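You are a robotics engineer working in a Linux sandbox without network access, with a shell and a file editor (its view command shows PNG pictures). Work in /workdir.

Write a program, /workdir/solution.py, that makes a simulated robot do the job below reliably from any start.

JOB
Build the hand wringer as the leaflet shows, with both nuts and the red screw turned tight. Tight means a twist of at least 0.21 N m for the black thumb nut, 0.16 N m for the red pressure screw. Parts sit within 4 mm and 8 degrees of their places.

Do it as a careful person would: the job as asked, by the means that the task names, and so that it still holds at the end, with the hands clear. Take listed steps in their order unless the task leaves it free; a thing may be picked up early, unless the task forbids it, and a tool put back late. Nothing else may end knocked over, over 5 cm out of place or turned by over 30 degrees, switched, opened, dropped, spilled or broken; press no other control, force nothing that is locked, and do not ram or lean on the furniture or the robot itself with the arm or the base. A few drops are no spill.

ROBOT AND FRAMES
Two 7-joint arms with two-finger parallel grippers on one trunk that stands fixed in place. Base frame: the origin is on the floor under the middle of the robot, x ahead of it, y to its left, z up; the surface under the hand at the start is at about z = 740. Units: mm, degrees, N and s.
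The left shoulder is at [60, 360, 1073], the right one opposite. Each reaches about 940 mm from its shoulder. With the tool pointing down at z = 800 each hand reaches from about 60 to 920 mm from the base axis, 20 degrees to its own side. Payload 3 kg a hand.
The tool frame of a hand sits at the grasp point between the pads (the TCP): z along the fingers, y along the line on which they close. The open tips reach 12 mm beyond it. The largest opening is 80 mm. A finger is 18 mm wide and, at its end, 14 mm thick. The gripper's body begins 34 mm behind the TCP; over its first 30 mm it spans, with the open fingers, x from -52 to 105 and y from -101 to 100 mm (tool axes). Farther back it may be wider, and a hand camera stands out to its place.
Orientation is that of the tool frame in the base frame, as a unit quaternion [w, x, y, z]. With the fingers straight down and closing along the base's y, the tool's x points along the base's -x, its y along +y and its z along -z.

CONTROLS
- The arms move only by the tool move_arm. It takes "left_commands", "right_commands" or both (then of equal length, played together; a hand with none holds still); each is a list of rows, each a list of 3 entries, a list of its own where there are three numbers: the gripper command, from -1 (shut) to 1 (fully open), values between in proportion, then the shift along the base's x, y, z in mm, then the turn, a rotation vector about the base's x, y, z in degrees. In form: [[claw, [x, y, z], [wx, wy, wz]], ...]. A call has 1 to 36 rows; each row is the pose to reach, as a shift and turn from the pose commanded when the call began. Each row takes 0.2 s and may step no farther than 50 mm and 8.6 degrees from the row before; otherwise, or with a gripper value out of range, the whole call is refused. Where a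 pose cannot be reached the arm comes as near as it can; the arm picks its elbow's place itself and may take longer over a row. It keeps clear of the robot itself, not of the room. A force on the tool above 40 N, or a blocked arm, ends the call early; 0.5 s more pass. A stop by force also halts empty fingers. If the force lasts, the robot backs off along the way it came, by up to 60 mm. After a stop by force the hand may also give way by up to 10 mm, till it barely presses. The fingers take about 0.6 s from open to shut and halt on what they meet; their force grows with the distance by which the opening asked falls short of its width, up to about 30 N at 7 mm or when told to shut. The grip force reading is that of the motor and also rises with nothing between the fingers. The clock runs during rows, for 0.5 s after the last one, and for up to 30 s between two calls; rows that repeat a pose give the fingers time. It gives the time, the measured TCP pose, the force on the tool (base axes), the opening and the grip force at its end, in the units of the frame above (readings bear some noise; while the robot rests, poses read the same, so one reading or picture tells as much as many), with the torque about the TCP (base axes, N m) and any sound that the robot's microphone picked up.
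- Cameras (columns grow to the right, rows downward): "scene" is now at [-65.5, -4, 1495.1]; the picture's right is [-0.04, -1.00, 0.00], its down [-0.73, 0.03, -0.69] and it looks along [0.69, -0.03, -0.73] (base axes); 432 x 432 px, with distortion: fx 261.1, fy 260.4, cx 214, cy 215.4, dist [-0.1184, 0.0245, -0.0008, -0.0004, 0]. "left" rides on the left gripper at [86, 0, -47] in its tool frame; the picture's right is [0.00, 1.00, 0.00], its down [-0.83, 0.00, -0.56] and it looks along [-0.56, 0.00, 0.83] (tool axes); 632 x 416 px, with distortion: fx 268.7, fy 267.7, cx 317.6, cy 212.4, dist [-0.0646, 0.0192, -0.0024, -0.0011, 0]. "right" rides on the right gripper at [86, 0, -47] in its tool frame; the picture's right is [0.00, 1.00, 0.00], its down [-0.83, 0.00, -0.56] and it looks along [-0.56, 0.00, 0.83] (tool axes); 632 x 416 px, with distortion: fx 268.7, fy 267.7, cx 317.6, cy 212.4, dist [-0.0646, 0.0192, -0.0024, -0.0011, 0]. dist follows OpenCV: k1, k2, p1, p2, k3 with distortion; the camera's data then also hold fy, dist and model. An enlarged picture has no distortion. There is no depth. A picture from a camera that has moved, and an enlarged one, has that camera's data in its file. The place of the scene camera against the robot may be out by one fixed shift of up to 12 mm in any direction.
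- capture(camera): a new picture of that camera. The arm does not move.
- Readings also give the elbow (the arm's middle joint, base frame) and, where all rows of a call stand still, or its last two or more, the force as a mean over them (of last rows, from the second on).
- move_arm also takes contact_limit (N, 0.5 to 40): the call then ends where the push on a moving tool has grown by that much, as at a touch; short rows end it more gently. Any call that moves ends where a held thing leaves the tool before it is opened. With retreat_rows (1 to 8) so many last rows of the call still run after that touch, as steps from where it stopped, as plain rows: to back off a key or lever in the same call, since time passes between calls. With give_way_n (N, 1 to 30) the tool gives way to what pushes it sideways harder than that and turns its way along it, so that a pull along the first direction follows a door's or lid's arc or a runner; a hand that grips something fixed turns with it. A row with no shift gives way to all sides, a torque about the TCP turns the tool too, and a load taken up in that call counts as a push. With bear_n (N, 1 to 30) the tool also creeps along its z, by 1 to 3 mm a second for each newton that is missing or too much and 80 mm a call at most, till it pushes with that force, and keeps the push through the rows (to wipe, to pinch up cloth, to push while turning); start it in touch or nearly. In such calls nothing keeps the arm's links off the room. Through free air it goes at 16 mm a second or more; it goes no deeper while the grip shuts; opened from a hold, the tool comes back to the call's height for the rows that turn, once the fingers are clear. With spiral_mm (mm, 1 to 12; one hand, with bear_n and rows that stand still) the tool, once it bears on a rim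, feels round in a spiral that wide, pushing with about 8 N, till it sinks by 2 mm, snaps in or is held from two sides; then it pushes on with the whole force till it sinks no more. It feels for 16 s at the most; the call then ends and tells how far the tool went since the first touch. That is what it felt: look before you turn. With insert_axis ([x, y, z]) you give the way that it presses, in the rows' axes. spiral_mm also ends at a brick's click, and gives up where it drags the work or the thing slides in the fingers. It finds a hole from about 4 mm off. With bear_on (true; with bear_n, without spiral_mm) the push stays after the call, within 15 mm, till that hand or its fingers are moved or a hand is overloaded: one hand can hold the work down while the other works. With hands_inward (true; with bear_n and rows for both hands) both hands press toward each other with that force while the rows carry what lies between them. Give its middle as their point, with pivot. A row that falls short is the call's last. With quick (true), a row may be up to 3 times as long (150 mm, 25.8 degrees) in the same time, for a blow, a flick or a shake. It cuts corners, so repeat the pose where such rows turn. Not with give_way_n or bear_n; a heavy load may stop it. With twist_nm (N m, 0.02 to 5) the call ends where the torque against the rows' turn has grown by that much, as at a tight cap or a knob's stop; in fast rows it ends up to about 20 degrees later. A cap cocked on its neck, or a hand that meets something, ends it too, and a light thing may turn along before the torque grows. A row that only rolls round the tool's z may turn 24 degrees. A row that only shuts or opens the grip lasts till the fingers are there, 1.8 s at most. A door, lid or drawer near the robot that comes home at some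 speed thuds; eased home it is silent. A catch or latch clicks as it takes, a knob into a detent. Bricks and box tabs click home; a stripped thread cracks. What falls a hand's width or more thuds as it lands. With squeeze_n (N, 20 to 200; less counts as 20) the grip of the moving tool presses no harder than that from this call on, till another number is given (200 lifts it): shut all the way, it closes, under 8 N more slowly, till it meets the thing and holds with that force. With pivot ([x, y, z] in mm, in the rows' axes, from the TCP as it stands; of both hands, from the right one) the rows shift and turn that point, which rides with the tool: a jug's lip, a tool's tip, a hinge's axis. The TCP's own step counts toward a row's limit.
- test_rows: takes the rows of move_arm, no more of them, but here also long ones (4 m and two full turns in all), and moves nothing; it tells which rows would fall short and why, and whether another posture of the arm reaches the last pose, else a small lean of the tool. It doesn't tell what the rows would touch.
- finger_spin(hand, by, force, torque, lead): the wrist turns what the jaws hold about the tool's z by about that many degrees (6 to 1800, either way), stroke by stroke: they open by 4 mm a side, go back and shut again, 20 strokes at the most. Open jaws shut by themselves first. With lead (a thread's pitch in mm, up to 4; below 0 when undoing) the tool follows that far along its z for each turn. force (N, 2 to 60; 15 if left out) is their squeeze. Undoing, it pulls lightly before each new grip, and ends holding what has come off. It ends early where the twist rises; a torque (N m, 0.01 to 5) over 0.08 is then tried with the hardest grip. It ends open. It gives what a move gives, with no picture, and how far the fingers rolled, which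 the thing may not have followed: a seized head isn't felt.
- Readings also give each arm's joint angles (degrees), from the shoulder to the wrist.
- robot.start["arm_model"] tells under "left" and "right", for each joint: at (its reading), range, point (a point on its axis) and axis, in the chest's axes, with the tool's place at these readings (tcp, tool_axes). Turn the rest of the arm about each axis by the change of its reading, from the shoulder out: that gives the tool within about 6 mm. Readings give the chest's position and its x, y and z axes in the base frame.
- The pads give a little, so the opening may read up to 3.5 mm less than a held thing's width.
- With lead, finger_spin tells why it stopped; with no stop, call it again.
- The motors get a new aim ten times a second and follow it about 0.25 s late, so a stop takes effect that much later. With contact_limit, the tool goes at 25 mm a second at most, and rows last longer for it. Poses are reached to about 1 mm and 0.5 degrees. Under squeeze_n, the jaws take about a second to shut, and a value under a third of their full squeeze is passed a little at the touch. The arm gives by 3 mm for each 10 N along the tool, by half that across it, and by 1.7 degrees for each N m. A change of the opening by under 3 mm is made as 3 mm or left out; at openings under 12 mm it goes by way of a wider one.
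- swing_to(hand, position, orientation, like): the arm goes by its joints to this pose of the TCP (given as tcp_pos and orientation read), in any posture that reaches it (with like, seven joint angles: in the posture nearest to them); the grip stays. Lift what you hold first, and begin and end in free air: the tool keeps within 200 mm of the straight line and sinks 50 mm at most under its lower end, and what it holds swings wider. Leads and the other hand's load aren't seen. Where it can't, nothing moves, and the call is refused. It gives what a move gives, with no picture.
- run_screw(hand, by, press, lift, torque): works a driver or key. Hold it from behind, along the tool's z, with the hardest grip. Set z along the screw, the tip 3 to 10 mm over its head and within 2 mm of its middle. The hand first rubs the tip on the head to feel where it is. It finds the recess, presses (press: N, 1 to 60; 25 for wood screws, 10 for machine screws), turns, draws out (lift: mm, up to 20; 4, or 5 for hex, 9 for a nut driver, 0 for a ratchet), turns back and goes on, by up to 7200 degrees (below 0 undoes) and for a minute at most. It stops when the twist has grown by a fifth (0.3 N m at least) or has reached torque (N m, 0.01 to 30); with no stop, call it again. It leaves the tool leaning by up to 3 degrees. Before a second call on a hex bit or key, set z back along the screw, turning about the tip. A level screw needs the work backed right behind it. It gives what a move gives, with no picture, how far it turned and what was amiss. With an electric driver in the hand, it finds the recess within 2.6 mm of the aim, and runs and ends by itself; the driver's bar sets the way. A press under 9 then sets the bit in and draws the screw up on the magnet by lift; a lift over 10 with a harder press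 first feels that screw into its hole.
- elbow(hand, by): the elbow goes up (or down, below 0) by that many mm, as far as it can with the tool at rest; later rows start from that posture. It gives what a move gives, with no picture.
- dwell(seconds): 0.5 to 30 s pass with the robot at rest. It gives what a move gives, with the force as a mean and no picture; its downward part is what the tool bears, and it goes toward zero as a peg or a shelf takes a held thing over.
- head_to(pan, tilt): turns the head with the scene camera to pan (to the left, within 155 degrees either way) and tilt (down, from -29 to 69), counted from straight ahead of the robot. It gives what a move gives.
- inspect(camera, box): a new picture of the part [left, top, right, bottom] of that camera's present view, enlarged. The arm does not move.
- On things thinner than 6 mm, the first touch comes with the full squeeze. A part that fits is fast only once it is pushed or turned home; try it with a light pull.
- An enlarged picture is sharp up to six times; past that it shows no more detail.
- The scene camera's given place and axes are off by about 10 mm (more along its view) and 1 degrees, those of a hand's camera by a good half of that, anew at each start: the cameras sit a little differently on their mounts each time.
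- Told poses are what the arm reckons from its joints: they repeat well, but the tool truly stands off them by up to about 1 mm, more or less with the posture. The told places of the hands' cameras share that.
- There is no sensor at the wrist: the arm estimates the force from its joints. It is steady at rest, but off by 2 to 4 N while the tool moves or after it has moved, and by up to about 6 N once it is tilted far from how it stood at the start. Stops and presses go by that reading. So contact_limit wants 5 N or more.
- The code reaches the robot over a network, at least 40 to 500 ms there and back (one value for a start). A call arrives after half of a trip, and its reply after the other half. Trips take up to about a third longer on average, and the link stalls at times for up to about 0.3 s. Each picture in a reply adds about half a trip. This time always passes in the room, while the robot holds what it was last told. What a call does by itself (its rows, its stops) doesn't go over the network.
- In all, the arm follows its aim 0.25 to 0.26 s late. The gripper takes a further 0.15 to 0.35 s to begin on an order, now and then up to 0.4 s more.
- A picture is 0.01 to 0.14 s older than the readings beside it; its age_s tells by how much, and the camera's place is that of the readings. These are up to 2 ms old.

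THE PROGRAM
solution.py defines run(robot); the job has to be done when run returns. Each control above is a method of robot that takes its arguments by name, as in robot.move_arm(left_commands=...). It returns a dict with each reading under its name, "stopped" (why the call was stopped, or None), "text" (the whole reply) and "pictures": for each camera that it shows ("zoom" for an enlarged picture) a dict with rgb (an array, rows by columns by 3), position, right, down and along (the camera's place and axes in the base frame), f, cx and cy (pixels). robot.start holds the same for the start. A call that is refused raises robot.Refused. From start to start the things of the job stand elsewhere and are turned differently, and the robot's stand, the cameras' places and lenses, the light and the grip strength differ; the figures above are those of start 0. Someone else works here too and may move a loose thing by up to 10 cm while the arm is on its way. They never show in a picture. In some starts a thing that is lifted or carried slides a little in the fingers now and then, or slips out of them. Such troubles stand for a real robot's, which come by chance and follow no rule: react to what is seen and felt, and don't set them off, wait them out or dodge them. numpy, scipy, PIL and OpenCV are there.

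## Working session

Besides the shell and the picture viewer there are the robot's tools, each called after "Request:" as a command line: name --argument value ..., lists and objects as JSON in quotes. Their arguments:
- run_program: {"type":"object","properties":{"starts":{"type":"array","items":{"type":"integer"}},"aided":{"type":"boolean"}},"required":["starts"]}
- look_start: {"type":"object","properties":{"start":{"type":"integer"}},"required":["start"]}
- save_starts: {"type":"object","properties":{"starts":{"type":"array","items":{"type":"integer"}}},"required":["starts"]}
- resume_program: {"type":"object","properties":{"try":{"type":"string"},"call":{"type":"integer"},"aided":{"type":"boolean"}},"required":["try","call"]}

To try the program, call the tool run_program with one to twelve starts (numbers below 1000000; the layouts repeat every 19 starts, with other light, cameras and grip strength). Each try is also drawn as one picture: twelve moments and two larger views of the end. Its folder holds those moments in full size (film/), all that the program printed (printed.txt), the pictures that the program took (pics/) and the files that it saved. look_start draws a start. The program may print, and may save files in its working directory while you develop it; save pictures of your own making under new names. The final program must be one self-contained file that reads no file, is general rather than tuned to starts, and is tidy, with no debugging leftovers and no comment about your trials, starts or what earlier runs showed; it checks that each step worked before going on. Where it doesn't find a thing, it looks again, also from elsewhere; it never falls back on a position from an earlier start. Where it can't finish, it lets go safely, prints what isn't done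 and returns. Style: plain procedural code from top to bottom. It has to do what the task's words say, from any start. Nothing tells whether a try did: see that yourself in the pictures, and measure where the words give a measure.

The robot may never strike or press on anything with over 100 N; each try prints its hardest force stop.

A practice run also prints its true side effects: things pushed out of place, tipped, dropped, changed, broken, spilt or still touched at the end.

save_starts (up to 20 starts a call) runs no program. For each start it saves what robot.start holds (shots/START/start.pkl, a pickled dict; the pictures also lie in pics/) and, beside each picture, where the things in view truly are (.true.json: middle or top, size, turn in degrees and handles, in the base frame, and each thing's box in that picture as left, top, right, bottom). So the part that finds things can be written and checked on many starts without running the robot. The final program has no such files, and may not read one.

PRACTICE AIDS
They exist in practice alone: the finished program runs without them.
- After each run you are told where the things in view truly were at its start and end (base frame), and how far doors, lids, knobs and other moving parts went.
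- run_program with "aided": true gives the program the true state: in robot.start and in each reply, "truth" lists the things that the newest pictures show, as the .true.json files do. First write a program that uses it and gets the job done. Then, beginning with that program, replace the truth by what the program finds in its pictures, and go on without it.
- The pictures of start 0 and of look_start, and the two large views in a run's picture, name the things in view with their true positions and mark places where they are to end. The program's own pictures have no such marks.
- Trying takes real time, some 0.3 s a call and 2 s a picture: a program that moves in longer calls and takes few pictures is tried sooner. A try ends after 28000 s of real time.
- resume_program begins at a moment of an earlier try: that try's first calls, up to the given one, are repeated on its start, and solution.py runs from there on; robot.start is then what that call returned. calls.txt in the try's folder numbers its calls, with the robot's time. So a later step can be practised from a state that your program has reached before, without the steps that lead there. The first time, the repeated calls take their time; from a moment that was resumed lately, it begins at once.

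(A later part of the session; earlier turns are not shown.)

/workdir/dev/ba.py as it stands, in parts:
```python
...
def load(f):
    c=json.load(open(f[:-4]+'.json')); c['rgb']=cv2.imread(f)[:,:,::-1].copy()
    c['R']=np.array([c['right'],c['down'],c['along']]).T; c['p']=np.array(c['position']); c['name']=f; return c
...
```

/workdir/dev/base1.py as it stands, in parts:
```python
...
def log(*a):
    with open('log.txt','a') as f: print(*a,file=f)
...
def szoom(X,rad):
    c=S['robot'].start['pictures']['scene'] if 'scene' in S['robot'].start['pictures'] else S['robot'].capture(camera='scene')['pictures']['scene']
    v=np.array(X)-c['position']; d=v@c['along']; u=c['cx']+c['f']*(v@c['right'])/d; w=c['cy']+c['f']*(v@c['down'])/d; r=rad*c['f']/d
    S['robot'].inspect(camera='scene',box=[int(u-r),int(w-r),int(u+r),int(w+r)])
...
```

View /tmp/a.png

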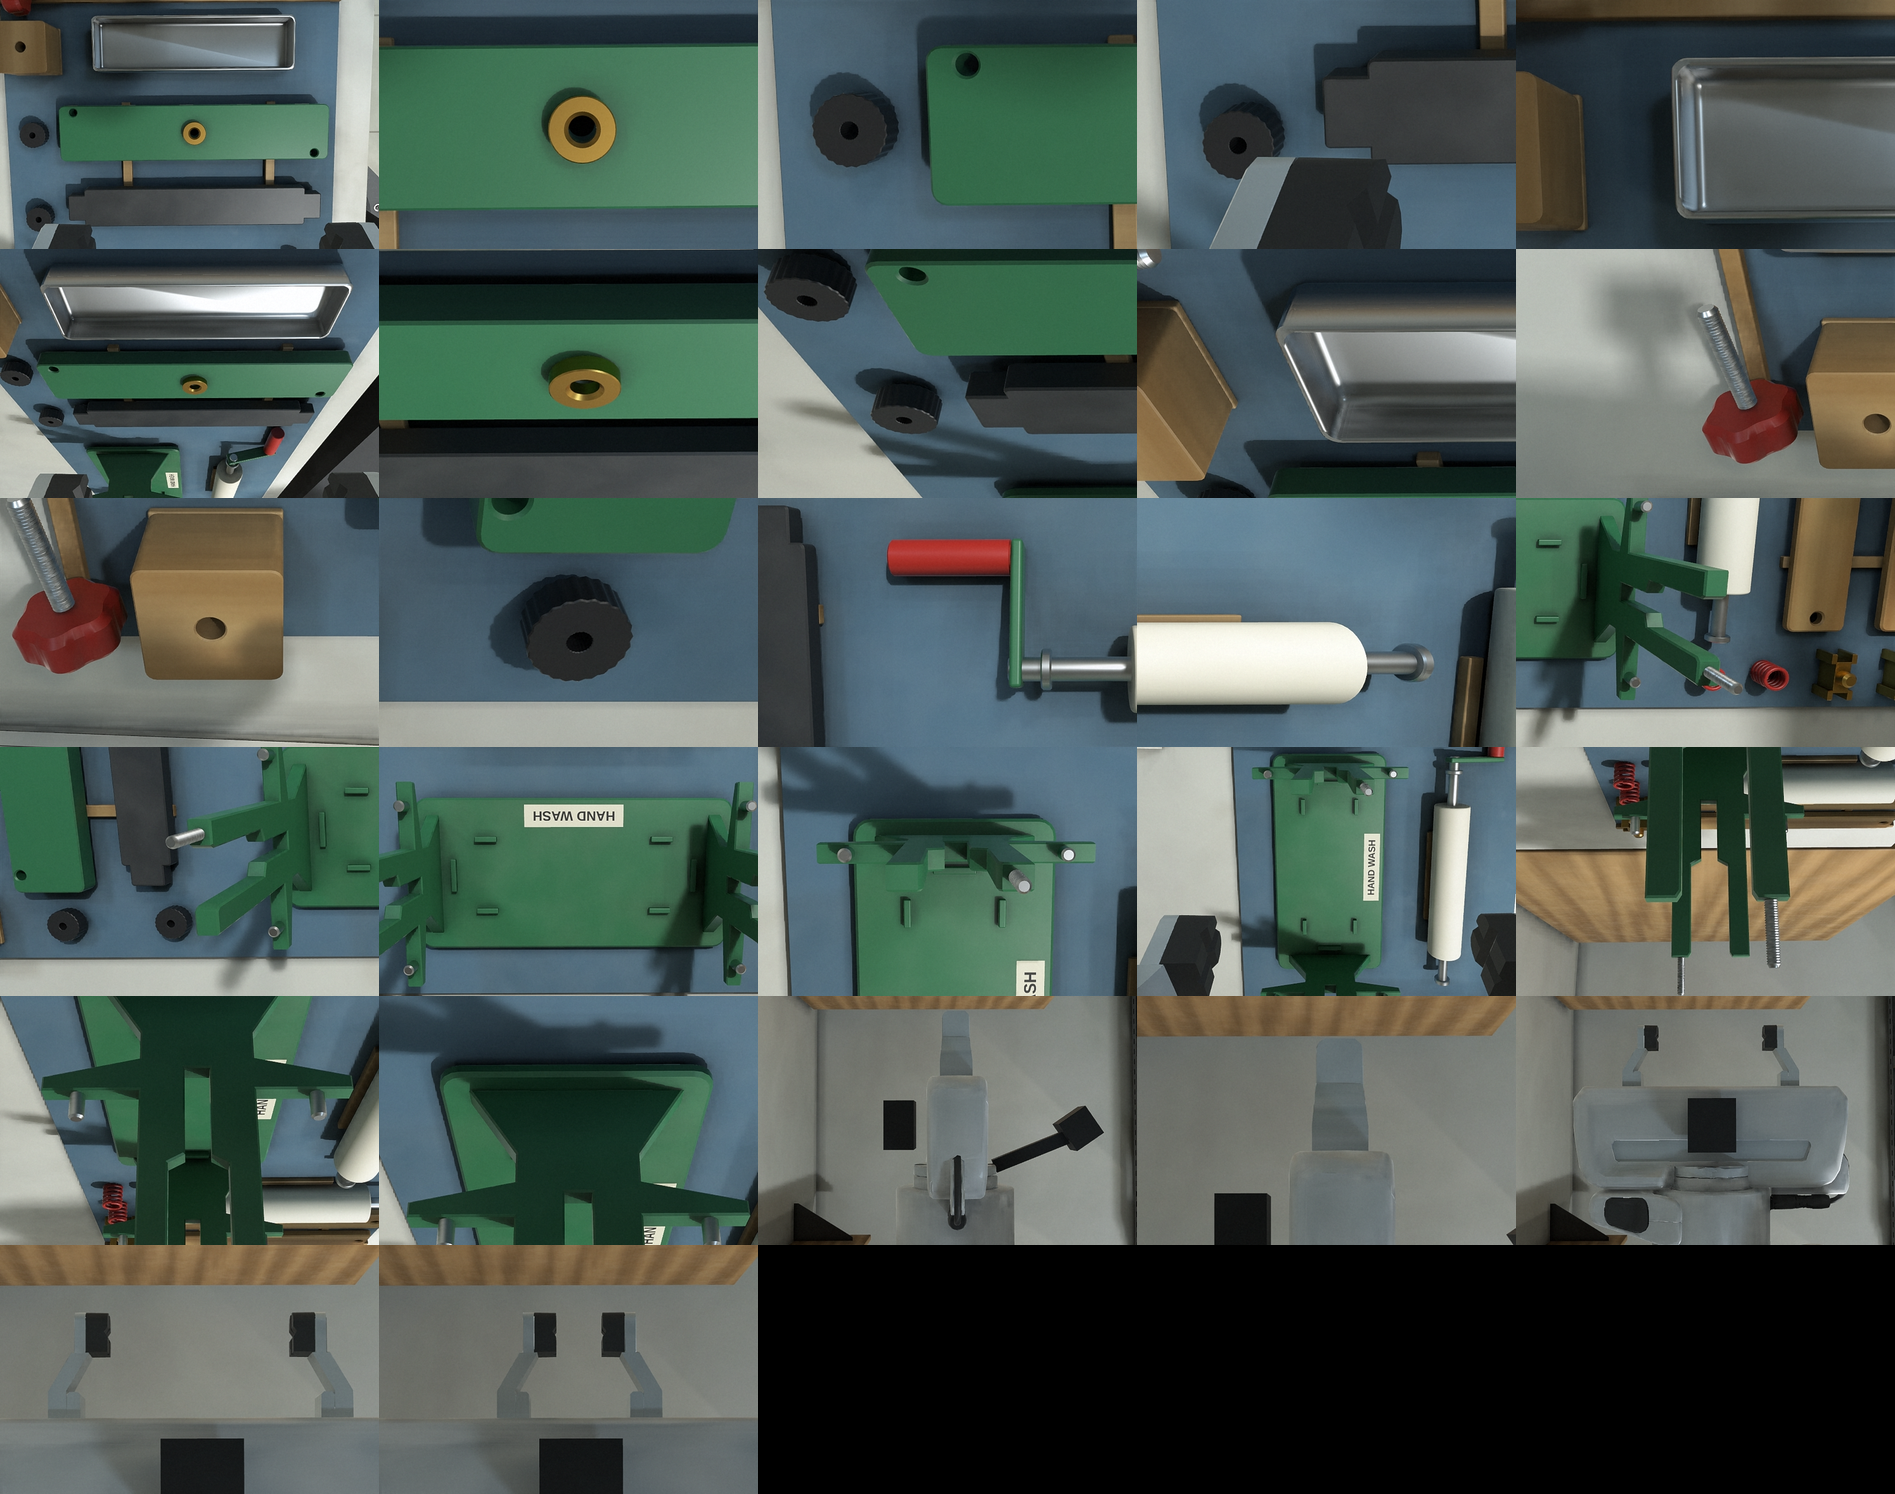

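```bash
mkdir -p /workdir/src && cd /workdir && cat > src/a_geometry.py <<'E'
"""Builds the hand wringer with two arms.

Every thing is modelled as a few convex solids and located by fitting its outline to pictures.
Each part is looked at, picked up, measured again over the frame, eased into its place and checked.
Units are mm and degrees; a pose is a 4 x 4 matrix.
"""
from itertools import product
from types import SimpleNamespace as Record

import cv2
import numpy as np
from scipy import fft, linalg, ndimage
from scipy.spatial import ConvexHull
from scipy.spatial.transform import Rotation

# ---------------------------------------------------------------- poses

X, Y, Z = np.eye(3)
inverse = np.linalg.inv
norm = np.linalg.norm


def shift(x=0.0, y=0.0, z=0.0):
    pose = np.eye(4)
    pose[:3, 3] = x, y, z
    return pose


def turn(vector):
    pose = np.eye(4)
    pose[:3, :3] = cv2.Rodrigues(np.radians(np.asarray(vector, float)))[0]
    return pose


def twist(vector):
    return shift(*vector[:3]) @ turn(vector[3:])


def turn_vector(pose):
    return Rotation.from_matrix(pose[..., :3, :3]).as_rotvec(degrees=True)


def apply(pose, points):
    return np.asarray(points, float) @ pose[:3, :3].T + pose[:3, 3]


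def unit(vectors):
    return vectors / (norm(vectors, axis=-1, keepdims=True) + 1e-12)


def dot(a, b):
    return (a * b).sum(-1)


def angle(a, b):
    return np.degrees(np.arccos(np.clip(dot(unit(a), unit(b)), -1, 1)))


def swing(a, b):
    """The smallest rotation vector that takes direction a to direction b."""
    return unit(np.cross(a, b)) * angle(a, b)


# ---------------------------------------------------------------- solids

GREEN, RED, WOOD, BRASS, WHITE, BLACK, STEEL, BLUE, HOLE, ROBOT, ROOM = range(11)


def solid(corners, colour, bevel=0.0):
    """A convex solid: its corners, its face planes and points along its edges."""
    hull = ConvexHull(np.asarray(corners, float))
    normals, edges = hull.equations[:, :3], []
    for face, k in product(range(len(normals)), range(3)):
        other = hull.neighbors[face, k]
        if other > face and normals[face] @ normals[other] < 0.9999:
            a, b = hull.points[hull.simplices[face, [k - 1, k - 2]]]
            count = int(norm(b - a) / 1.5) + 1
            along = (np.arange(count)[:, None] + 0.5) / count
            shared = [*unit(b - a), *normals[face], *normals[other], norm(b - a) / count, bevel]
            edges.append(np.hstack([a + along * (b - a), np.tile(shared, (count, 1))]))
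    return Record(corners=hull.points[hull.vertices], planes=np.unique(hull.equations.round(5), axis=0),
                  edges=np.vstack(edges), colour=colour)


def prism(outline, span, colour, bevel=0.0, axis='z'):
    """A convex outline in (x, y) drawn out along z, or one in (x, z) drawn out along y."""
    corners = np.array([(a, b, c) for a, b in outline for c in span], float)
    return solid(corners if axis == 'z' else corners[:, [0, 2, 1]], colour, bevel)


def box(xs, ys, zs, colour, bevel=0.0):
    return solid(list(product(xs, ys, zs)), colour, bevel)


def circle(radius, a=0.0, b=0.0):
    count = 12 if radius < 8 else 20
    steps = np.arange(count) * 2 * np.pi / count
    return np.column_stack([np.cos(steps), np.sin(steps)]) * radius * (1 + 1.65 / count ** 2) + (a, b)


def rounded(half_x, half_y, radius):
    return np.vstack([circle(radius, a * (half_x - radius), b * (half_y - radius)) for a in (1, -1) for b in (1, -1)])


def shape(solids):
    corners = np.vstack([s.corners for s in solids])
    low, high = corners.min(0), corners.max(0)
    return Record(solids=solids, corners=corners, low=low, high=high, middle=(low + high) / 2,
                  planes=np.vstack([s.planes for s in solids]), colours=np.array([s.colour for s in solids]),
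                  starts=np.cumsum([0] + [len(s.planes) for s in solids[:-1]]),
                  edges=np.vstack([s.edges for s in solids]),
                  edge_solid=np.repeat(np.arange(len(solids)), [len(s.edges) for s in solids]))


def middle(body):
    return apply(body.pose, body.shape.middle)


def corners(body):
    return apply(body.pose, body.shape.corners)


def cast(eye, rays, bodies):
    """What each ray from the eye meets first: how far off, which body, which of its solids, what colour."""
    depth = np.full(len(rays), 1e4)
    owner, piece, colour = np.full(len(rays), -1), np.full(len(rays), -1), np.full(len(rays), ROOM)
    for number, body in enumerate(bodies):
        form, start = body.shape, (eye - body.pose[:3, 3]) @ body.pose[:3, :3]
        way = rays @ body.pose[:3, :3] + 1e-9
        low, high = (form.low - start) / way, (form.high - start) / way
        near = np.flatnonzero(np.minimum(low, high).max(1) < np.maximum(low, high).min(1))
        if len(near) == 0:
            continue
        slope = way[near] @ form.planes[:, :3].T + 1e-12
        reach = -(form.planes[:, :3] @ start + form.planes[:, 3]) / slope
        enter = np.maximum.reduceat(np.where(slope < 0, reach, -1e5), form.starts, axis=1)
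        leave = np.minimum.reduceat(np.where(slope > 0, reach, 1e5), form.starts, axis=1)
        enter[(enter > leave) | (enter < 35)] = 1e5
        first = enter.min(1) < depth[near]
        hit = near[first]
        depth[hit], owner[hit], piece[hit] = enter.min(1)[first], number, enter.argmin(1)[first]
        colour[hit] = form.colours[piece[hit]]
    return Record(depth=depth, owner=owner, piece=piece, colour=colour)


E
cat > src/b_models.py <<'E'
# ---------------------------------------------------------------- the kit
# The frame's origin lies under its middle on the board, with y along the rollers and the label towards -x.
# Each part is drawn the way it sits in the finished wringer.

def frame_shape():
    solids = [prism(rounded(70, 145, 12), (0, 10), GREEN, 2), box((-64.5, -44.5), (-45, 45), (9, 10.2), WHITE)]
    for end in (1, -1):
        plate = (121.5 * end, 132.5 * end)
        solids += [prism([(-55, 10), (55, 10), (29.5, 50), (-29.5, 50)], plate, GREEN, 0.8, 'y'),
                   box((-29.4, 29.4), plate, (50, 72), GREEN, 0.8),
                   prism(circle(3, 22 * end, 127 * end), (196, 223), STEEL, 1)]
        for side in (1, -1):
            outlines = [[(14.5, 50), (29.5, 50), (29.5, 196), (16.5, 196), (14.5, 194)],
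                        [(6.5, 72), (14.5, 72), (14.5, 126), (6.5, 122)],
                        [(29.5, 66), (80, 77), (80, 85), (29.5, 85)]]
            solids += [prism(np.multiply(outline, (side, 1)), plate, GREEN, 0.8, 'y') for outline in outlines]
            solids.append(prism(circle(4, 62 * side, 127 * end), (85, 100), STEEL, 1))
    return shape(solids)


def board_shape():
    return shape([box((-250, 120), (-490, 450), (-9, 0), BLUE),
                  box((-250, 120), (440, 450), (0, 6), WOOD), box((-250, 120), (-490, -480), (0, 6), WOOD)])


def roller_shape(crank):
    solids = [prism(circle(21), (-100, 100), WHITE, 1, 'y'),
              prism(circle(6), (-150 if crank else -137, 137), STEEL, 0, 'y'),
              prism(circle(10.5), (136.5, 141), STEEL, 0.5, 'y'), prism(circle(10.5), (-141, -136.5), STEEL, 0.5, 'y')]
    if crank:
        solids += [prism(np.vstack([circle(10), circle(9, 0, -55)]), (-156, -150), GREEN, 0.5, 'y'),
                   prism(circle(9, 0, -55), (-215, -156), RED, 1, 'y')]
    return shape(solids)


def gutter_shape():
    return shape([prism(rounded(28, 105, 4), (0, 24), STEEL, 1)])


def apron_shape():
    holes = [prism(circle(5.5, 0, y), (-0.1, 9.1), HOLE) for y in (127, -127)]
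    return shape([prism(rounded(25, 140, 6), (0, 9), WOOD, 1.2)] + holes)


def block_shape():
    ears = [box((12 * a, 21 * a), (6.5 * b, 11 * b), (0, 20), BRASS, 0.3) for a in (1, -1) for b in (1, -1)]
    return shape([box((-14, 14), (-6.7, 6.7), (0, 20), BRASS, 0.3), prism(circle(6), (20, 30), BRASS, 1.5)] + ears)


def spring_shape():
    return shape([prism(circle(10.7), (0, 24), RED, 1)])


def beam_shape():
    return shape([box((-21, 21), (-120, 120), (0, 13), BLACK, 0.8), box((-13.5, 13.5), (-138, 138), (0, 13), BLACK, 0.8)])


def bar_shape():
    holes = [prism(circle(4, 22 * end, 127 * end), (-0.1, 16.1), HOLE) for end in (1, -1)]
    return shape([prism(rounded(29.5, 143, 6), (0, 16), GREEN, 1), prism(circle(12), (16, 22), BRASS, 0.5)] + holes)


def nut_shape():
    return shape([prism(circle(13.8), (3, 15), BLACK, 0.5), prism(circle(7), (0, 3), BLACK),
                  prism(circle(3.3), (-0.1, 15.1), HOLE)])


def screw_shape():
    ends = [(13 * np.cos(a), 13 * np.sin(a)) for a in np.radians([0, 60, 120])]
    lobes = [prism(np.vstack([circle(7, a, b), circle(7, -a, -b)]), (47, 63), RED, 2) for a, b in ends]
    return shape(lobes + [prism(circle(16.8), (47, 63), RED, 2), prism(circle(3.9), (0, 47), STEEL, 1)])


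def holder_shape():
    return shape([prism(rounded(25, 25, 4), (0, 40), WOOD, 1), prism(circle(5.2), (39, 40.1), HOLE)])


# ---------------------------------------------------------------- the robot's hand, in its tool frame

FINGER = shape([box((-9, 9), (0, 14), (-6, 12), ROBOT),
                solid(list(product((-9, 9), (6, 14), [-6])) + list(product((-10.5, 10.5), (15, 26), [-24, -34])), ROBOT)])
PALM = shape([solid(list(product((-18, 18), (-101, 101), [-34])) + list(product((-21, 21), (-101, 101), [-100])), ROBOT),
              box((-52, -30), (-16, 16), (-80, -45), ROBOT), box((72, 110), (-18, 18), (-84, -44), ROBOT),
              solid(list(product([20], (-8, 8), (-88, -102))) + list(product([80], (-8, 8), (-62, -76))), ROBOT),
              prism(circle(46), (-265, -100), ROBOT), box((-35, 35), (-90, 90), (-140, -105), ROBOT)])


E
cat > src/c_vision.py <<'E'
# ---------------------------------------------------------------- fitting outlines to pictures

# Mean and spread of log(red / green) and log(blue / green) for each colour.
HUES = np.array([(-0.72, -0.42, 0.28, 0.17), (1.2, 0.0, 0.45, 0.22), (0.24, -0.42, 0.13, 0.17),
                 (0.2, -0.85, 0.2, 0.35), (0.02, -0.06, 0.09, 0.12), (0.0, 0.06, 0.11, 0.12),
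                 (-0.03, 0.04, 0.15, 0.14), (-0.38, 0.27, 0.13, 0.12), (0, 0, 9, 9), (0, 0, 0.15, 0.15), (0, 0, 0.12, 0.14)])


def likeness(rgb, colour):
    """From 0 to 1: how well pixels match a colour, whatever their brightness."""
    logs = np.log(rgb + 8)
    hue = HUES[colour]
    red = (logs[..., 0] - logs[..., 1] - hue[..., 0]) / hue[..., 2]
    blue = (logs[..., 2] - logs[..., 1] - hue[..., 1]) / hue[..., 3]
    return 1 / (1 + ((red ** 2 + blue ** 2) / 3) ** 3)


def project(picture, points):
    local = (points - picture.pose[:3, 3]) @ picture.pose[:3, :3]
    return local[..., :2] / np.maximum(local[..., 2:], 1) * picture.focal + picture.centre


def in_picture(picture, pixels, border=4):
    return ((pixels > border) & (pixels < np.array(picture.rgb.shape[1::-1]) - 1 - border)).all(-1)


def sample(image, pixels):
    return cv2.remap(image, pixels.astype(np.float32), None, cv2.INTER_LINEAR, borderMode=cv2.BORDER_REPLICATE)


def outline(picture, body, bodies, most):
    """Points on the edges of a body that the picture should show, with the way across each edge."""
    eye, axes, edges = picture.pose[:3, 3], body.pose[:3, :3], body.shape.edges
    ray = edges[:, :3] - (eye - body.pose[:3, 3]) @ axes
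    front_a, front_b = dot(ray, edges[:, 6:9]) < 0, dot(ray, edges[:, 9:12]) < 0
    crease = front_a & front_b & (dot(edges[:, 6:9], edges[:, 9:12]) < 0.5)
    chosen = np.flatnonzero((front_a != front_b) | crease)
    chosen = chosen[in_picture(picture, project(picture, apply(body.pose, edges[chosen, :3])))]
    stride = max(1.0, len(chosen) / most)
    chosen = chosen[np.arange(0, len(chosen) - 0.5, stride).astype(int)]
    edges, crease, piece = edges[chosen], crease[chosen], body.shape.edge_solid[chosen]
    across = np.cross(edges[:, 3:6], unit(ray[chosen]))
    length = edges[:, 12] * stride * norm(across, axis=1)
    across = unit(across) * np.where(dot(across, edges[:, 6:9] + edges[:, 9:12]) < 0, -1, 1)[:, None]
    cut = edges[:, 13] * np.minimum(dot(across, edges[:, 6:9]), dot(across, edges[:, 9:12])).clip(0)
    cut[dot(edges[:, 6:9], edges[:, 9:12]) > 0.5] = 0
    points, across = apply(body.pose, edges[:, :3]), across @ axes.T
    count = len(points)
    rays = unit(np.vstack([points - 0.3 * across, points + 0.3 * across]) - eye)
    met = cast(eye, rays, [body] + [b for b in bodies if b is not body] + picture.robot)
    colour, behind = met.colour[:count], met.colour[count:]
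    own = (met.owner == 0) & (met.piece == np.tile(piece, 2))
    drop = met.depth[count:] - norm(points - eye, axis=1)
    keep = own[:count] & np.where(crease, own[count:] | (colour != behind), (drop > 3) | (colour != behind)) & (drop > -3)
    return Record(points=(points - cut[:, None] * across)[keep], across=across[keep], length=length[keep],
                  colour=colour[keep], behind=behind[keep], hidden=length[met.owner[:count] > 0].sum())


def find_edges(picture, line, reach):
    """Adds to each outline point the three likeliest edges within reach: their offsets in mm and their merits."""
    local = line.across @ picture.pose[:3, :2]
    line.pixel = (line.points - picture.pose[:3, 3]) @ picture.pose[:3, 2] * norm(local, axis=1) / picture.focal
    level = int(np.clip(np.ceil(np.log2(reach / np.median(line.pixel) / 22)), 0, len(picture.levels) - 1))
    step = 2.0 ** level
    half = int(np.clip(reach / np.median(line.pixel) / step, 3, 40)) + 3
    normal = unit(local) * step
    grid = project(picture, line.points)[:, None] + np.arange(-half, half + 1)[:, None] * normal[:, None]
    sideways = (normal[:, ::-1] * (1, -1))[:, None]
    profile = sum(sample(picture.levels[level], (grid + k * sideways) / step) for k in (-1.5, 0, 1.5)) / 3
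    slope = ndimage.gaussian_filter1d(profile, 1.0, axis=1, order=1)
    profile = ndimage.gaussian_filter1d(profile, 0.7, axis=1)
    tint = slope - unit(profile) * dot(slope, unit(profile))[..., None]
    strength = np.sqrt(dot(slope, slope) + 8 * dot(tint, tint))
    before, peak, after = strength[:, 2:-4], strength[:, 3:-3], strength[:, 4:-2]
    inner, outer, colour = profile[:, :-6], profile[:, 6:], line.colour[:, None]
    contrast = (peak / (profile[:, 3:-3].mean(2) + 40) / 0.04) ** 2
    merit = contrast / (1 + contrast) * (peak >= before) * (peak > after) * (0.05 + 0.95 * likeness(inner, colour))
    distinct = norm(HUES[line.colour, :2] - HUES[line.behind, :2], axis=1) > 0.25
    merit *= 1 - 0.9 * likeness(outer, colour) * (distinct & (line.colour != HOLE))[:, None]
    darker = (line.colour == HOLE) | ((line.colour == BLACK) & np.isin(line.behind, (ROOM, WOOD, WHITE)))
    merit[darker[:, None] & (inner.sum(2) > outer.sum(2))] *= 0.2
    place = np.arange(3 - half, half - 2) + (0.5 * (after - before) / np.maximum(2 * peak - before - after, 1e-6)).clip(-1, 1)
    best = np.argsort(-merit * (1 - 0.4 * (place / half) ** 2), axis=1)[:, :3]
    line.offsets = np.take_along_axis(place, best, 1) * step * line.pixel[:, None]
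    line.merits = np.take_along_axis(merit, best, 1)
    line.weight = line.length / np.maximum(4, 10 * line.pixel) * np.where(line.colour == line.behind, 0.25, 1)
    line.noise = np.hypot(0.25, 0.5 * line.pixel)


def leverage(line, axes):
    """How far each outline point moves across its edge for a shift (mm) and a turn (degrees) in these axes."""
    across = line.across @ axes[:3, :3]
    return np.hstack([across, np.radians(np.cross((line.points - axes[:3, 3]) @ axes[:3, :3], across))])


def freedom(things, spread, axes=None):
    """Lets bodies or pictures move together in a fit, by about this spread in the given axes or their own."""
    local = np.eye(4) if axes is None else inverse(things[0].pose) @ axes
    return Record(things=things, spread=np.repeat(spread, 6 // len(spread)), local=local)


def fit(pictures, targets, bodies, freedoms, reaches, most=400):
    """Moves what is free until the outlines of the targets lie on the edges in the pictures."""
    stiffness = np.concatenate([free.spread for free in freedoms]) ** -2.0
    total = np.zeros(len(stiffness))
    for reach in reaches:
        lines, rows = [], []
        for picture, body in product(pictures, targets):
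            line = outline(picture, body, bodies, most)
            if len(line.points) < 5:
                continue
            find_edges(picture, line, reach)
            block = np.zeros((len(line.points), len(freedoms), 6))
            for k, free in enumerate(freedoms):
                for thing in free.things:
                    if thing is body or thing is picture:
                        block[:, k] = leverage(line, thing.pose @ free.local) * (1 if thing is body else -1)
            lines.append(line)
            rows.append(block.reshape(len(block), -1))
        if not lines:
            break
        rows = np.vstack(rows)
        offsets, merits, weight, noise = (np.concatenate([getattr(line, name) for line in lines])
                                          for name in ('offsets', 'merits', 'weight', 'noise'))
        change = np.zeros(len(total))
        for share in (0.6, 0.6, 0.45, 0.35, 0.25, 0.2, 0.15, 0.15):
            width = np.hypot(noise, share * reach)[:, None]
            belief = merits ** 2 * np.exp(-0.5 * ((offsets - (rows @ change)[:, None]) / width) ** 2)
            belief *= (weight / np.hypot(noise, 0.1 * reach) ** 2 / (belief.sum(1) + 0.15))[:, None]
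            change = np.linalg.solve((rows.T * belief.sum(1)) @ rows + np.diag(stiffness),
                                     rows.T @ dot(belief, offsets) - stiffness * total)
        total += change
        for free, part in zip(freedoms, change.reshape(-1, 6)):
            for thing in free.things:
                thing.pose = thing.pose @ free.local @ twist(part) @ inverse(free.local)


def support(pictures, body, bodies):
    """The share of a body's outline that the pictures confirm, in the direction where it is least."""
    seen, expected = np.zeros((3, 3)), np.zeros((3, 3))
    for picture in pictures:
        line = outline(picture, body, bodies, 500)
        if len(line.points) >= 5:
            find_edges(picture, line, 2)
            found = (line.merits * (np.abs(line.offsets) < 2.5 * line.noise[:, None])).max(1)
            seen += (line.across.T * line.weight * np.minimum(1, 2 * found)) @ line.across
            expected += (line.across.T * line.weight) @ line.across
    if np.trace(expected) < 2:
        return 0.0
    return linalg.eigvalsh(seen + 0.03 * np.trace(seen) * np.eye(3), expected + 0.03 * np.trace(expected) * np.eye(3))[0]


def make_picture(data, mount, gain, robot_bodies):
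    told = shift(*data['position'])
    told[:3, :3] = Rotation.from_matrix(np.column_stack([data['right'], data['down'], data['along']])).as_matrix()
    levels = [data['rgb'].astype(np.float32) * np.float32(gain)]
    for _ in range(3):
        levels.append(cv2.pyrDown(levels[-1]))
    return Record(rgb=levels[0], levels=levels, told=told, pose=told @ mount, focal=data['f'],
                  centre=np.array([data['cx'], data['cy']]), robot=robot_bodies)


E
cat > dev/lib.py <<'E'
import sys,glob,json,pickle,time
for f in sorted(glob.glob('/workdir/src/*.py')): exec(compile(open(f).read(),f,'exec'))
np.set_printoptions(precision=2,suppress=True,linewidth=160)
def pinhole(d):
    d=dict(d)
    if 'dist' in d:
        K=np.array([[d['f'],0,d['cx']],[0,d['fy'],d['cy']],[0,0,1]]); K2=K.copy(); K2[1,1]=d['f']
        d['rgb']=cv2.undistort(d['rgb'],K,np.array(d['dist']),None,K2)
    return d
def loadpic(f):
    c=json.load(open(f[:-4]+'.json')); c['rgb']=cv2.imread(f)[:,:,::-1].copy(); return pinhole(c)
CAMT=np.eye(4); CAMT[:3,:3]=np.array([[0,1,0],[-0.8271,0,-0.562],[-0.562,0,0.8271]]).T; CAMT[:3,3]=86,0,-47
def handb(T,w): return [Record(shape=FINGER,pose=T@turn(a*Z)@shift(y=w/2)) for a in (0,180)]+[Record(shape=PALM,pose=T)]
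def mk(d,hand=True,mount=np.eye(4),gain=(1,1,1)):
    p=make_picture(pinhole(d),mount,gain,[])
    if hand: p.robot=handb(p.told@inverse(CAMT),80)
    return p
def draw(p,targets,bodies,sc=1.0):
    im=cv2.resize((255*(p.rgb.clip(0,255)/255)**0.7).astype(np.uint8),None,fx=sc,fy=sc,interpolation=cv2.INTER_CUBIC)
    for b in targets:
        l=outline(p,b,bodies,900)
        if len(l.points)<5: continue
        find_edges(p,l,2); ok=(l.merits*(abs(l.offsets)<2.5*l.noise[:,None])).max(1)>0.3
        for u,o in zip((project(p,l.points)+.5)*sc-.5,ok):
            x,y=int(round(u[0])),int(round(u[1]))
            if 0<=y<im.shape[0] and 0<=x<im.shape[1]: im[y,x]=(255,255,0) if o else (255,0,255)
    return im
def mont(ims,cols,out='/tmp/a.png'):
    h=max(i.shape[0] for i in ims); w=max(i.shape[1] for i in ims); M=np.zeros((h*((len(ims)+cols-1)//cols),w*cols,3),np.uint8)
    for k,i in enumerate(ims): M[k//cols*h:k//cols*h+i.shape[0],k%cols*w:k%cols*w+i.shape[1]]=i
    cv2.imwrite(out,M[:,:,::-1])
def vec(T): return np.r_[T[:3,3],turn_vector(T)]
E
cat > dev/t1.py <<'E'
exec(open('/workdir/dev/lib.py').read())
FR=frame_shape(); BD=board_shape(); ims=[]
for s in (4,9,14,16,11,7):
    F,D=pickle.load(open(f'runs/014_start{s}/data.pkl','rb'))
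    for h in ('left','right'):
        t=time.time()
        frame=Record(shape=FR,pose=shift(F[0],F[1],749)); 
        P=[mk(d['pic']) for d in D if d['tag']=='cal' and d['cam']==h]
        fit(P,[frame],[frame],[freedom([frame],(15,15,5,.1,.1,3)),freedom(P,(8,0.7))],(30,15,8,4))
        m=inverse(P[0].told)@P[0].pose
        fit(P,[frame],[frame],[freedom([frame],(15,15,5,.1,.1,3)),freedom(P,(8,0.7))]+[freedom([p],(.4,.06)) for p in P],(3,2,1.5),most=1000)
        print(s,h,vec(frame.pose)-[*F[:2],749,0,0,0],np.mean([vec(inverse(p.told)@p.pose) for p in P],0),np.array([support([p],frame,[frame]) for p in P]),round(time.time()-t,1))
        if s==4: ims+=[draw(p,[frame],[frame],1.4) for p in P[::3]]
mont(ims,2)
E
python3 dev/t1.py
```

```text
4 left [ 0.79  0.61 -0.37  0.02 -0.11  0.23] [ 4.19 -0.78 16.36  0.67 -0.05  0.04] [0.56 0.84 0.86 0.75] 0.4
4 right [ 0.17  0.55 -2.2  -0.04 -0.07 -0.05] [-3.45  4.75 14.67  0.28 -0.32  0.3 ] [0.51 0.8  0.78 0.74] 0.4
9 left [ 0.65 -0.55  0.53  0.01 -0.12  0.09] [-1.28  2.69 -1.25  0.34  0.15 -0.55] [0.61 0.85 0.84 0.8 ] 0.4
9 right [ 1.04 -0.14 -1.09 -0.04 -0.11 -0.1 ] [-0.43  7.53  2.9   1.06 -0.07  0.2 ] [0.58 0.85 0.7  0.76] 0.3
14 left [ 0.64  0.51 -1.02  0.04 -0.08  0.25] [-2.21  4.12 -3.2   0.47  0.88 -0.35] [0.58 0.86 0.87 0.77] 0.3
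14 right [ 0.14  0.18 -1.71 -0.05 -0.06 -0.1 ] [ -0.01   5.32 -10.49   0.84   0.62   0.82] [0.62 0.79 0.82 0.76] 0.3
16 left [ 0.08 -0.32 -1.06  0.04 -0.09  0.11] [ 4.99  0.37 -5.95  0.7  -0.37  0.26] [0.57 0.89 0.84 0.74] 0.3
16 right [ 0.46  1.25 -2.06 -0.01 -0.1   0.01] [ 1.44  8.58  6.69  0.14 -0.21  0.47] [0.6  0.8  0.81 0.77] 0.3
11 left [-0.85 -0.18  0.15 -0.07  0.03  0.15] [-0.18  6.42 15.45  0.7   0.21  0.32] [0.63 0.89 0.86 0.8 ] 0.4
11 right [ 0.58  0.   -1.58 -0.07 -0.07 -0.13] [-3.61 -0.56 -5.    0.51 -0.16 -0.15] [0.52 0.81 0.77 0.72] 0.3
7 left [ 0.02  0.7  -0.37  0.11 -0.01  0.18] [-6.36  5.89  4.65  0.85 -0.06  0.16] [0.65 0.91 0.85 0.78] 0.4
7 right [-0.27 -0.5  -2.18 -0.01  0.06 -0.  ] [-3.4   3.83  1.24  0.13  0.1   0.03] [0.59 0.83 0.82 0.77] 0.3
```

View /tmp/a.png

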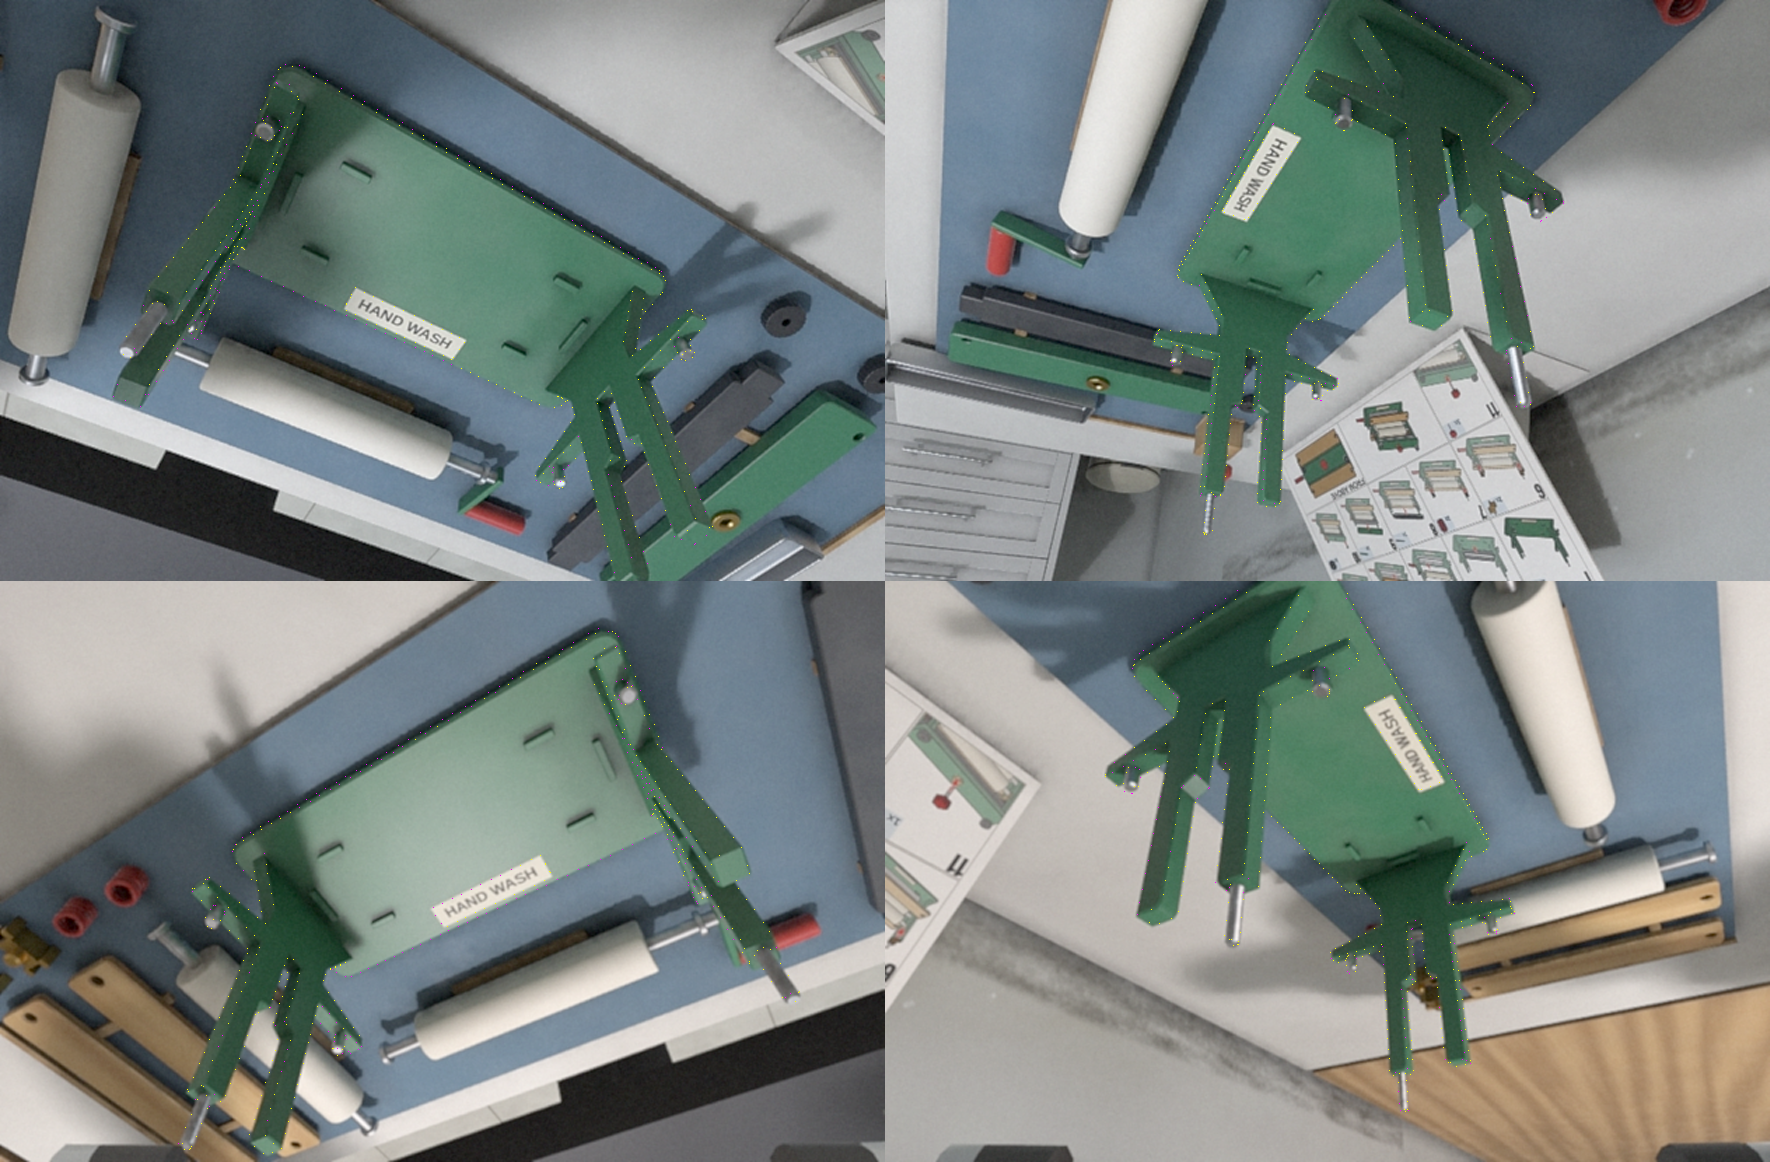

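```bash
cd /workdir && cat > src/d_search.py <<'E'
# ---------------------------------------------------------------- searching for a thing

CELL = 2.0


def top_view(form, rest):
    """The colours of a shape that lies this way up, seen from above, one pixel to a cell."""
    half = int(norm(form.high - form.low) / 2 / CELL) + 6
    body = Record(shape=form, pose=rest @ shift(*-form.middle))
    image = np.full((2 * half + 1, 2 * half + 1), ROOM, np.uint8)
    for piece in sorted(form.solids, key=lambda s: apply(body.pose, s.corners)[:, 2].max()):
        pixels = (apply(body.pose, piece.corners)[:, :2] / CELL + half) * 16
        cv2.fillConvexPoly(image, cv2.convexHull(pixels.round().astype(np.int32)), int(piece.colour), shift=4)
    return image


def edge_field(image, softness):
    """Two channels that hold the doubled direction of the edges, as long as the edges are strong."""
    image = image.reshape(*image.shape[:2], -1)
    gy, gx = (ndimage.gaussian_filter(image, (0.7, 0.7, 0), order=order) for order in ((1, 0, 0), (0, 1, 0)))
    return np.dstack([dot(gx, gx) - dot(gy, gy), 2 * dot(gx, gy)]) / (dot(gx, gx) + dot(gy, gy) + softness ** 2)[..., None]


def guesses(pictures, form, rest, centre, radius, floor, count):
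    """The likeliest poses, with their scores, of a shape that lies this way up on a floor near a centre."""
    view = top_view(form, rest)
    half = len(view) // 2
    lying = rest @ shift(*-form.middle)
    heights = apply(lying, form.corners)[:, 2]
    main = apply(lying, form.solids[0].corners)[:, 2]
    level = floor - heights.min() + 0.3 * main.min() + 0.7 * main.max()
    steps = np.arange(-int(radius / CELL) - half, int(radius / CELL) + half + 1) * CELL
    grid = np.dstack([*np.meshgrid(centre[0] + steps, centre[1] + steps), np.full((len(steps),) * 2, level)])
    shares = np.bincount(view.ravel())[:HOLE]
    colours = np.argsort(-shares)[:2]
    ground, views = np.zeros((len(steps), len(steps), 4), np.float32), np.zeros((len(steps), len(steps), 1), np.float32)
    for picture in pictures:
        pixels = project(picture, grid)
        zoom = int(np.clip(np.log2(CELL * picture.focal / norm(picture.pose[:3, 3] - grid.mean((0, 1)))), 0, 3))
        rgb = sample(picture.levels[zoom], pixels / 2 ** zoom)
        shown = in_picture(picture, pixels)[..., None]
        ground += shown * np.dstack([likeness(rgb, colour) for colour in colours] + [edge_field(np.log(rgb + 25), 0.07)])
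        views += shown
    ground /= np.maximum(views, 1)
    inside = (view != ROOM).astype(np.float32)
    ring = cv2.dilate(inside, np.ones((11, 11))) - cv2.dilate(inside, np.ones((5, 5)))
    rim = cv2.GaussianBlur(edge_field(inside, 0.2), (0, 0), 0.8)
    layers = [((view == c) / max(shares[c], 1) - 0.5 * ring / ring.sum()) * shares[c] ** 0.5 / (shares[colours] ** 0.5).sum()
              for c in colours]
    template = np.dstack(layers + [rim / norm(rim, axis=2).sum()]).astype(np.float32)
    best = np.full((len(steps) - 2 * half,) * 2, -9.0)
    yaws = np.zeros(best.shape)
    for yaw in np.arange(0, 360, 3 if half > 40 else 15):
        turned = cv2.warpAffine(template, cv2.getRotationMatrix2D((half, half), -float(yaw), 1), view.shape)
        score = cv2.matchTemplate(ground, turned, cv2.TM_CCORR)
        yaws[score > best] = yaw
        best = np.maximum(best, score)
    peaks = sorted(np.argwhere(best == ndimage.maximum_filter(best, 13)), key=lambda at: -best[tuple(at)])[:count]
    return [(best[row, column], shift(*grid[row + half, column + half, :2], floor - heights.min())
             @ turn(yaws[row, column] * Z) @ lying) for row, column in peaks]


def overlap(body, others):
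    """The share of a body that would lie inside other bodies."""
    points = body.shape.edges[::len(body.shape.edges) // 100 + 1, :3]
    points = apply(body.pose, 0.8 * points + 0.2 * body.shape.middle)
    inside = np.zeros(len(points), bool)
    for other in others:
        planes = other.shape.planes @ inverse(other.pose)
        inside |= np.maximum.reduceat(points @ planes[:, :3].T + planes[:, 3], other.shape.starts, axis=1).min(1) < 0
    return inside.mean()


def search(pictures, part, others, centre, radius, floor):
    """The best pose for a part near a centre, and its support."""
    found = [guess for rest in part.rests for guess in guesses(pictures, part.shape, rest, centre, radius, floor, 6)]
    trials = [Record(shape=part.shape, pose=pose) for _, pose in sorted(found, key=lambda guess: -guess[0])]
    best = 0.0, None
    for trial in [trial for trial in trials if overlap(trial, others) < 0.25][:3 + 2 * len(part.rests)]:
        fit(pictures, [trial], others, [freedom([trial], (6, 12))], (10, 7, 4, 2.5, 1.5), 250)
        score = support(pictures, trial, others) - overlap(trial, others)
        if score > best[0]:
            best = score, trial.pose
    return best


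E
cat > dev/t2.py <<'E'
exec(open('/workdir/dev/lib.py').read())
FR=frame_shape(); BD=board_shape(); ims=[]
I=np.eye(4)
KIT=dict(gutter=(gutter_shape(),[I]),crank=(roller_shape(1),[turn(78*Y),turn(-78*Y)]),apron=(apron_shape(),[I]),roller=(roller_shape(0),[I]),beam=(beam_shape(),[I]),bar=(bar_shape(),[I]),holder=(holder_shape(),[I]),
 block=(block_shape(),[I,turn(90*X),turn(90*Y),turn(180*X)]),spring=(spring_shape(),[I,turn(90*X)]),nut=(nut_shape(),[I,turn(90*X)]),screw=(screw_shape(),[turn(a*X) for a in (0,72,90,135,180)]))
out={}
for s in (4,9,14,16,11,7):
    F,D=pickle.load(open(f'runs/014_start{s}/data.pkl','rb'))
    for h in ('left','right'):
        frame=Record(shape=FR,pose=shift(F[0],F[1],749),name='frame'); 
        P=[mk(d['pic']) for d in D if d['tag']=='cal' and d['cam']==h]
        fit(P,[frame],[frame],[freedom([frame],(15,15,1,.1,.1,3)),freedom(P,(8,0.7))],(30,15,8,4,2))
        m=inverse(P[0].told)@P[0].pose
        S=[mk(d['pic'],mount=m) for d in D if d['tag'].startswith('survey') and d['cam']==h]
        B=[frame,Record(shape=BD,pose=frame.pose,name='board')]
        for n in (['apron','apron','roller','block','block','spring','spring'] if h=='left' else ['bar','beam','gutter','holder','screw','nut','nut']):
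            t=time.time(); part=Record(shape=KIT[n][0],rests=KIT[n][1],name=n)
            sc,part.pose=search(S,part,B,F[:2]+[-40,380 if h=='left' else -400],230,751)
            if part.pose is None: print(s,n,'none'); continue
            B.append(part); print(s,n,round(sc,2),(middle(part)-F).round(0),angle(part.pose[:3,2],Z).round(),round(time.time()-t,1),end=' | ')
        print()
        ims.append(draw(S[1],B[1:],B)); out[s,h]=(P,S,B)
pickle.dump(out,open('/tmp/t2.pkl','wb'))
mont(ims,3)
E
python3 dev/t2.py
```

```text
4 apron 0.21 [-79. 398. 762.] 1.0 2.3 | 4 apron none
4 roller 0.22 [129. 248. 778.] 6.0 2.4 | 4 block 0.79 [ 84. 401. 766.] 4.0 2.9 | 4 block 0.65 [ 85. 340. 764.] 11.0 2.9 | 4 spring 0.92 [ 83. 283. 766.] 4.0 1.4 | 4 spring 0.83 [ 83. 229. 765.] 7.0 1.4 | 
4 bar 0.05 [-273. -171.  763.] 8.0 2.4 | 4 beam 0.12 [ 139. -314.  757.] 27.0 2.0 | 4 gutter 0.34 [  79. -298.  762.] 6.0 1.9 | 4 holder 0.79 [  79. -429.  769.] 1.0 0.6 | 4 screw 0.76 [  97. -462.  770.] 2.0 2.3 | 4 nut 0.34 [ -94. -416.  765.] 82.0 1.4 | 4 nut 0.33 [ 127. -171.  761.] 4.0 1.5 | 
9 apron 0.94 [-95. 396. 759.] 1.0 2.3 | 9 apron none
9 roller 0.16 [133. 192. 772.] 14.0 2.4 | 9 block 0.78 [ 85. 399. 766.] 3.0 2.8 | 9 block 0.68 [ 86. 338. 763.] 11.0 2.9 | 9 spring 0.98 [ 58. 485. 751.] 95.0 1.3 | 9 spring 0.95 [ 83. 227. 765.] 6.0 1.3 | 
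9 bar 0.05 [ 144. -360.  762.] 5.0 2.5 | 9 beam 0.18 [-267. -182.  755.] 26.0 2.1 | 9 gutter 0.12 [-257. -306.  786.] 12.0 1.9 | 9 holder 0.6 [  79. -430.  770.] 1.0 0.5 | 9 screw 0.41 [  88. -429.  776.] 13.0 2.0 | 9 nut 0.75 [  81. -341.  766.] 61.0 1.4 | 9 nut 0.68 [  95. -206.  753.] 1.0 1.3 | 
14 apron 0.22 [-85. 397. 762.] 1.0 2.3 | 14 apron none
14 roller 0.32 [132. 281. 771.] 0.0 2.3 | 14 block 0.65 [ 84. 340. 766.] 10.0 2.7 | 14 block 0.44 [ 26. 319. 772.] 104.0 2.9 | 14 spring 0.96 [ 73. 420. 767.] 1.0 1.4 | 14 spring 0.94 [ 84. 228. 763.] 3.0 1.4 | 
14 bar 0.19 [ 182. -568.  763.] 7.0 2.5 | 14 beam 0.23 [-266. -325.  761.] 33.0 2.2 | 14 gutter 0.44 [ 142. -312.  767.] 25.0 2.0 | 14 holder 1.0 [  79. -429.  769.] 0.0 0.4 | 14 screw 0.31 [-213. -173.  764.] 69.0 2.0 | 14 nut 0.86 [  85. -280.  754.] 1.0 1.4 | 14 nut 0.78 [  85. -340.  754.] 2.0 1.4 | 
16 apron 0.23 [-109.  397.  765.] 2.0 2.4 | 16 apron 0.0 [-120.  397.  755.] 2.0 2.1 | 16 roller 0.25 [-250.  239.  794.] 18.0 2.1 | 16 block 0.59 [ 87. 399. 763.] 14.0 2.3 | 16 block 0.58 [ 86. 338. 762.] 17.0 2.4 | 16 spring 0.94 [ 83. 227. 764.] 4.0 1.4 | 16 spring 0.9 [ 82. 282. 766.] 3.0 1.4 | 
16 bar 0.04 [-267. -318.  764.] 7.0 2.5 | 16 beam 0.42 [  85. -281.  773.] 34.0 2.2 | 16 gutter 0.35 [  81. -200.  761.] 11.0 1.9 | 16 holder 0.81 [  80. -429.  769.] 0.0 0.5 | 16 screw 0.34 [  41. -454.  776.] 3.0 2.1 | 16 nut 0.44 [ -35. -304.  768.] 75.0 1.3 | 16 nut 0.39 [-190. -302.  764.] 106.0 1.4 | 
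11 apron 0.24 [-86. 396. 760.] 0.0 2.4 | 11 apron 0.14 [-80. 313. 755.] 3.0 2.3 | 11 roller 0.18 [130. 286. 775.] 5.0 2.5 | 11 block 0.75 [112. 418. 765.] 7.0 2.9 | 11 block 0.68 [ 85. 339. 763.] 8.0 2.9 | 11 spring 0.97 [ 83. 282. 764.] 4.0 1.4 | 11 spring 0.85 [ 83. 227. 763.] 3.0 1.4 | 
11 bar 0.12 [ 193. -321.  764.] 8.0 2.4 | 11 beam 0.17 [ 147. -355.  742.] 27.0 2.1 | 11 gutter 0.37 [  82. -297.  762.] 8.0 2.1 | 11 holder 0.95 [  79. -430.  770.] 1.0 0.6 | 11 screw 0.64 [  54. -398.  770.] 89.0 2.2 | 11 nut 0.28 [  36. -260.  759.] 13.0 1.4 | 11 nut 0.32 [  16. -276.  765.] 99.0 1.5 | 
7 apron 0.89 [-96. 397. 759.] 1.0 2.4 | 7 apron none
7 roller 0.25 [128. 251. 778.] 3.0 2.4 | 7 block 0.69 [ 84. 401. 765.] 3.0 2.8 | 7 block 0.64 [ 84. 340. 765.] 11.0 2.9 | 7 spring 0.97 [ 84. 282. 762.] 2.0 1.4 | 7 spring 0.96 [ 83. 229. 765.] 6.0 1.3 | 
7 bar 0.15 [ 198. -409.  768.] 18.0 2.4 | 7 beam 0.19 [-267. -245.  759.] 16.0 2.0 | 7 gutter 0.34 [-270. -268.  771.] 27.0 1.9 | 7 holder 0.91 [  78. -430.  768.] 1.0 0.5 | 7 screw 0.34 [  33. -456.  778.] 5.0 2.0 | 7 nut 0.67 [  96. -270.  765.] 66.0 1.2 | 7 nut 0.63 [  94. -212.  753.] 1.0 1.3 | 
```

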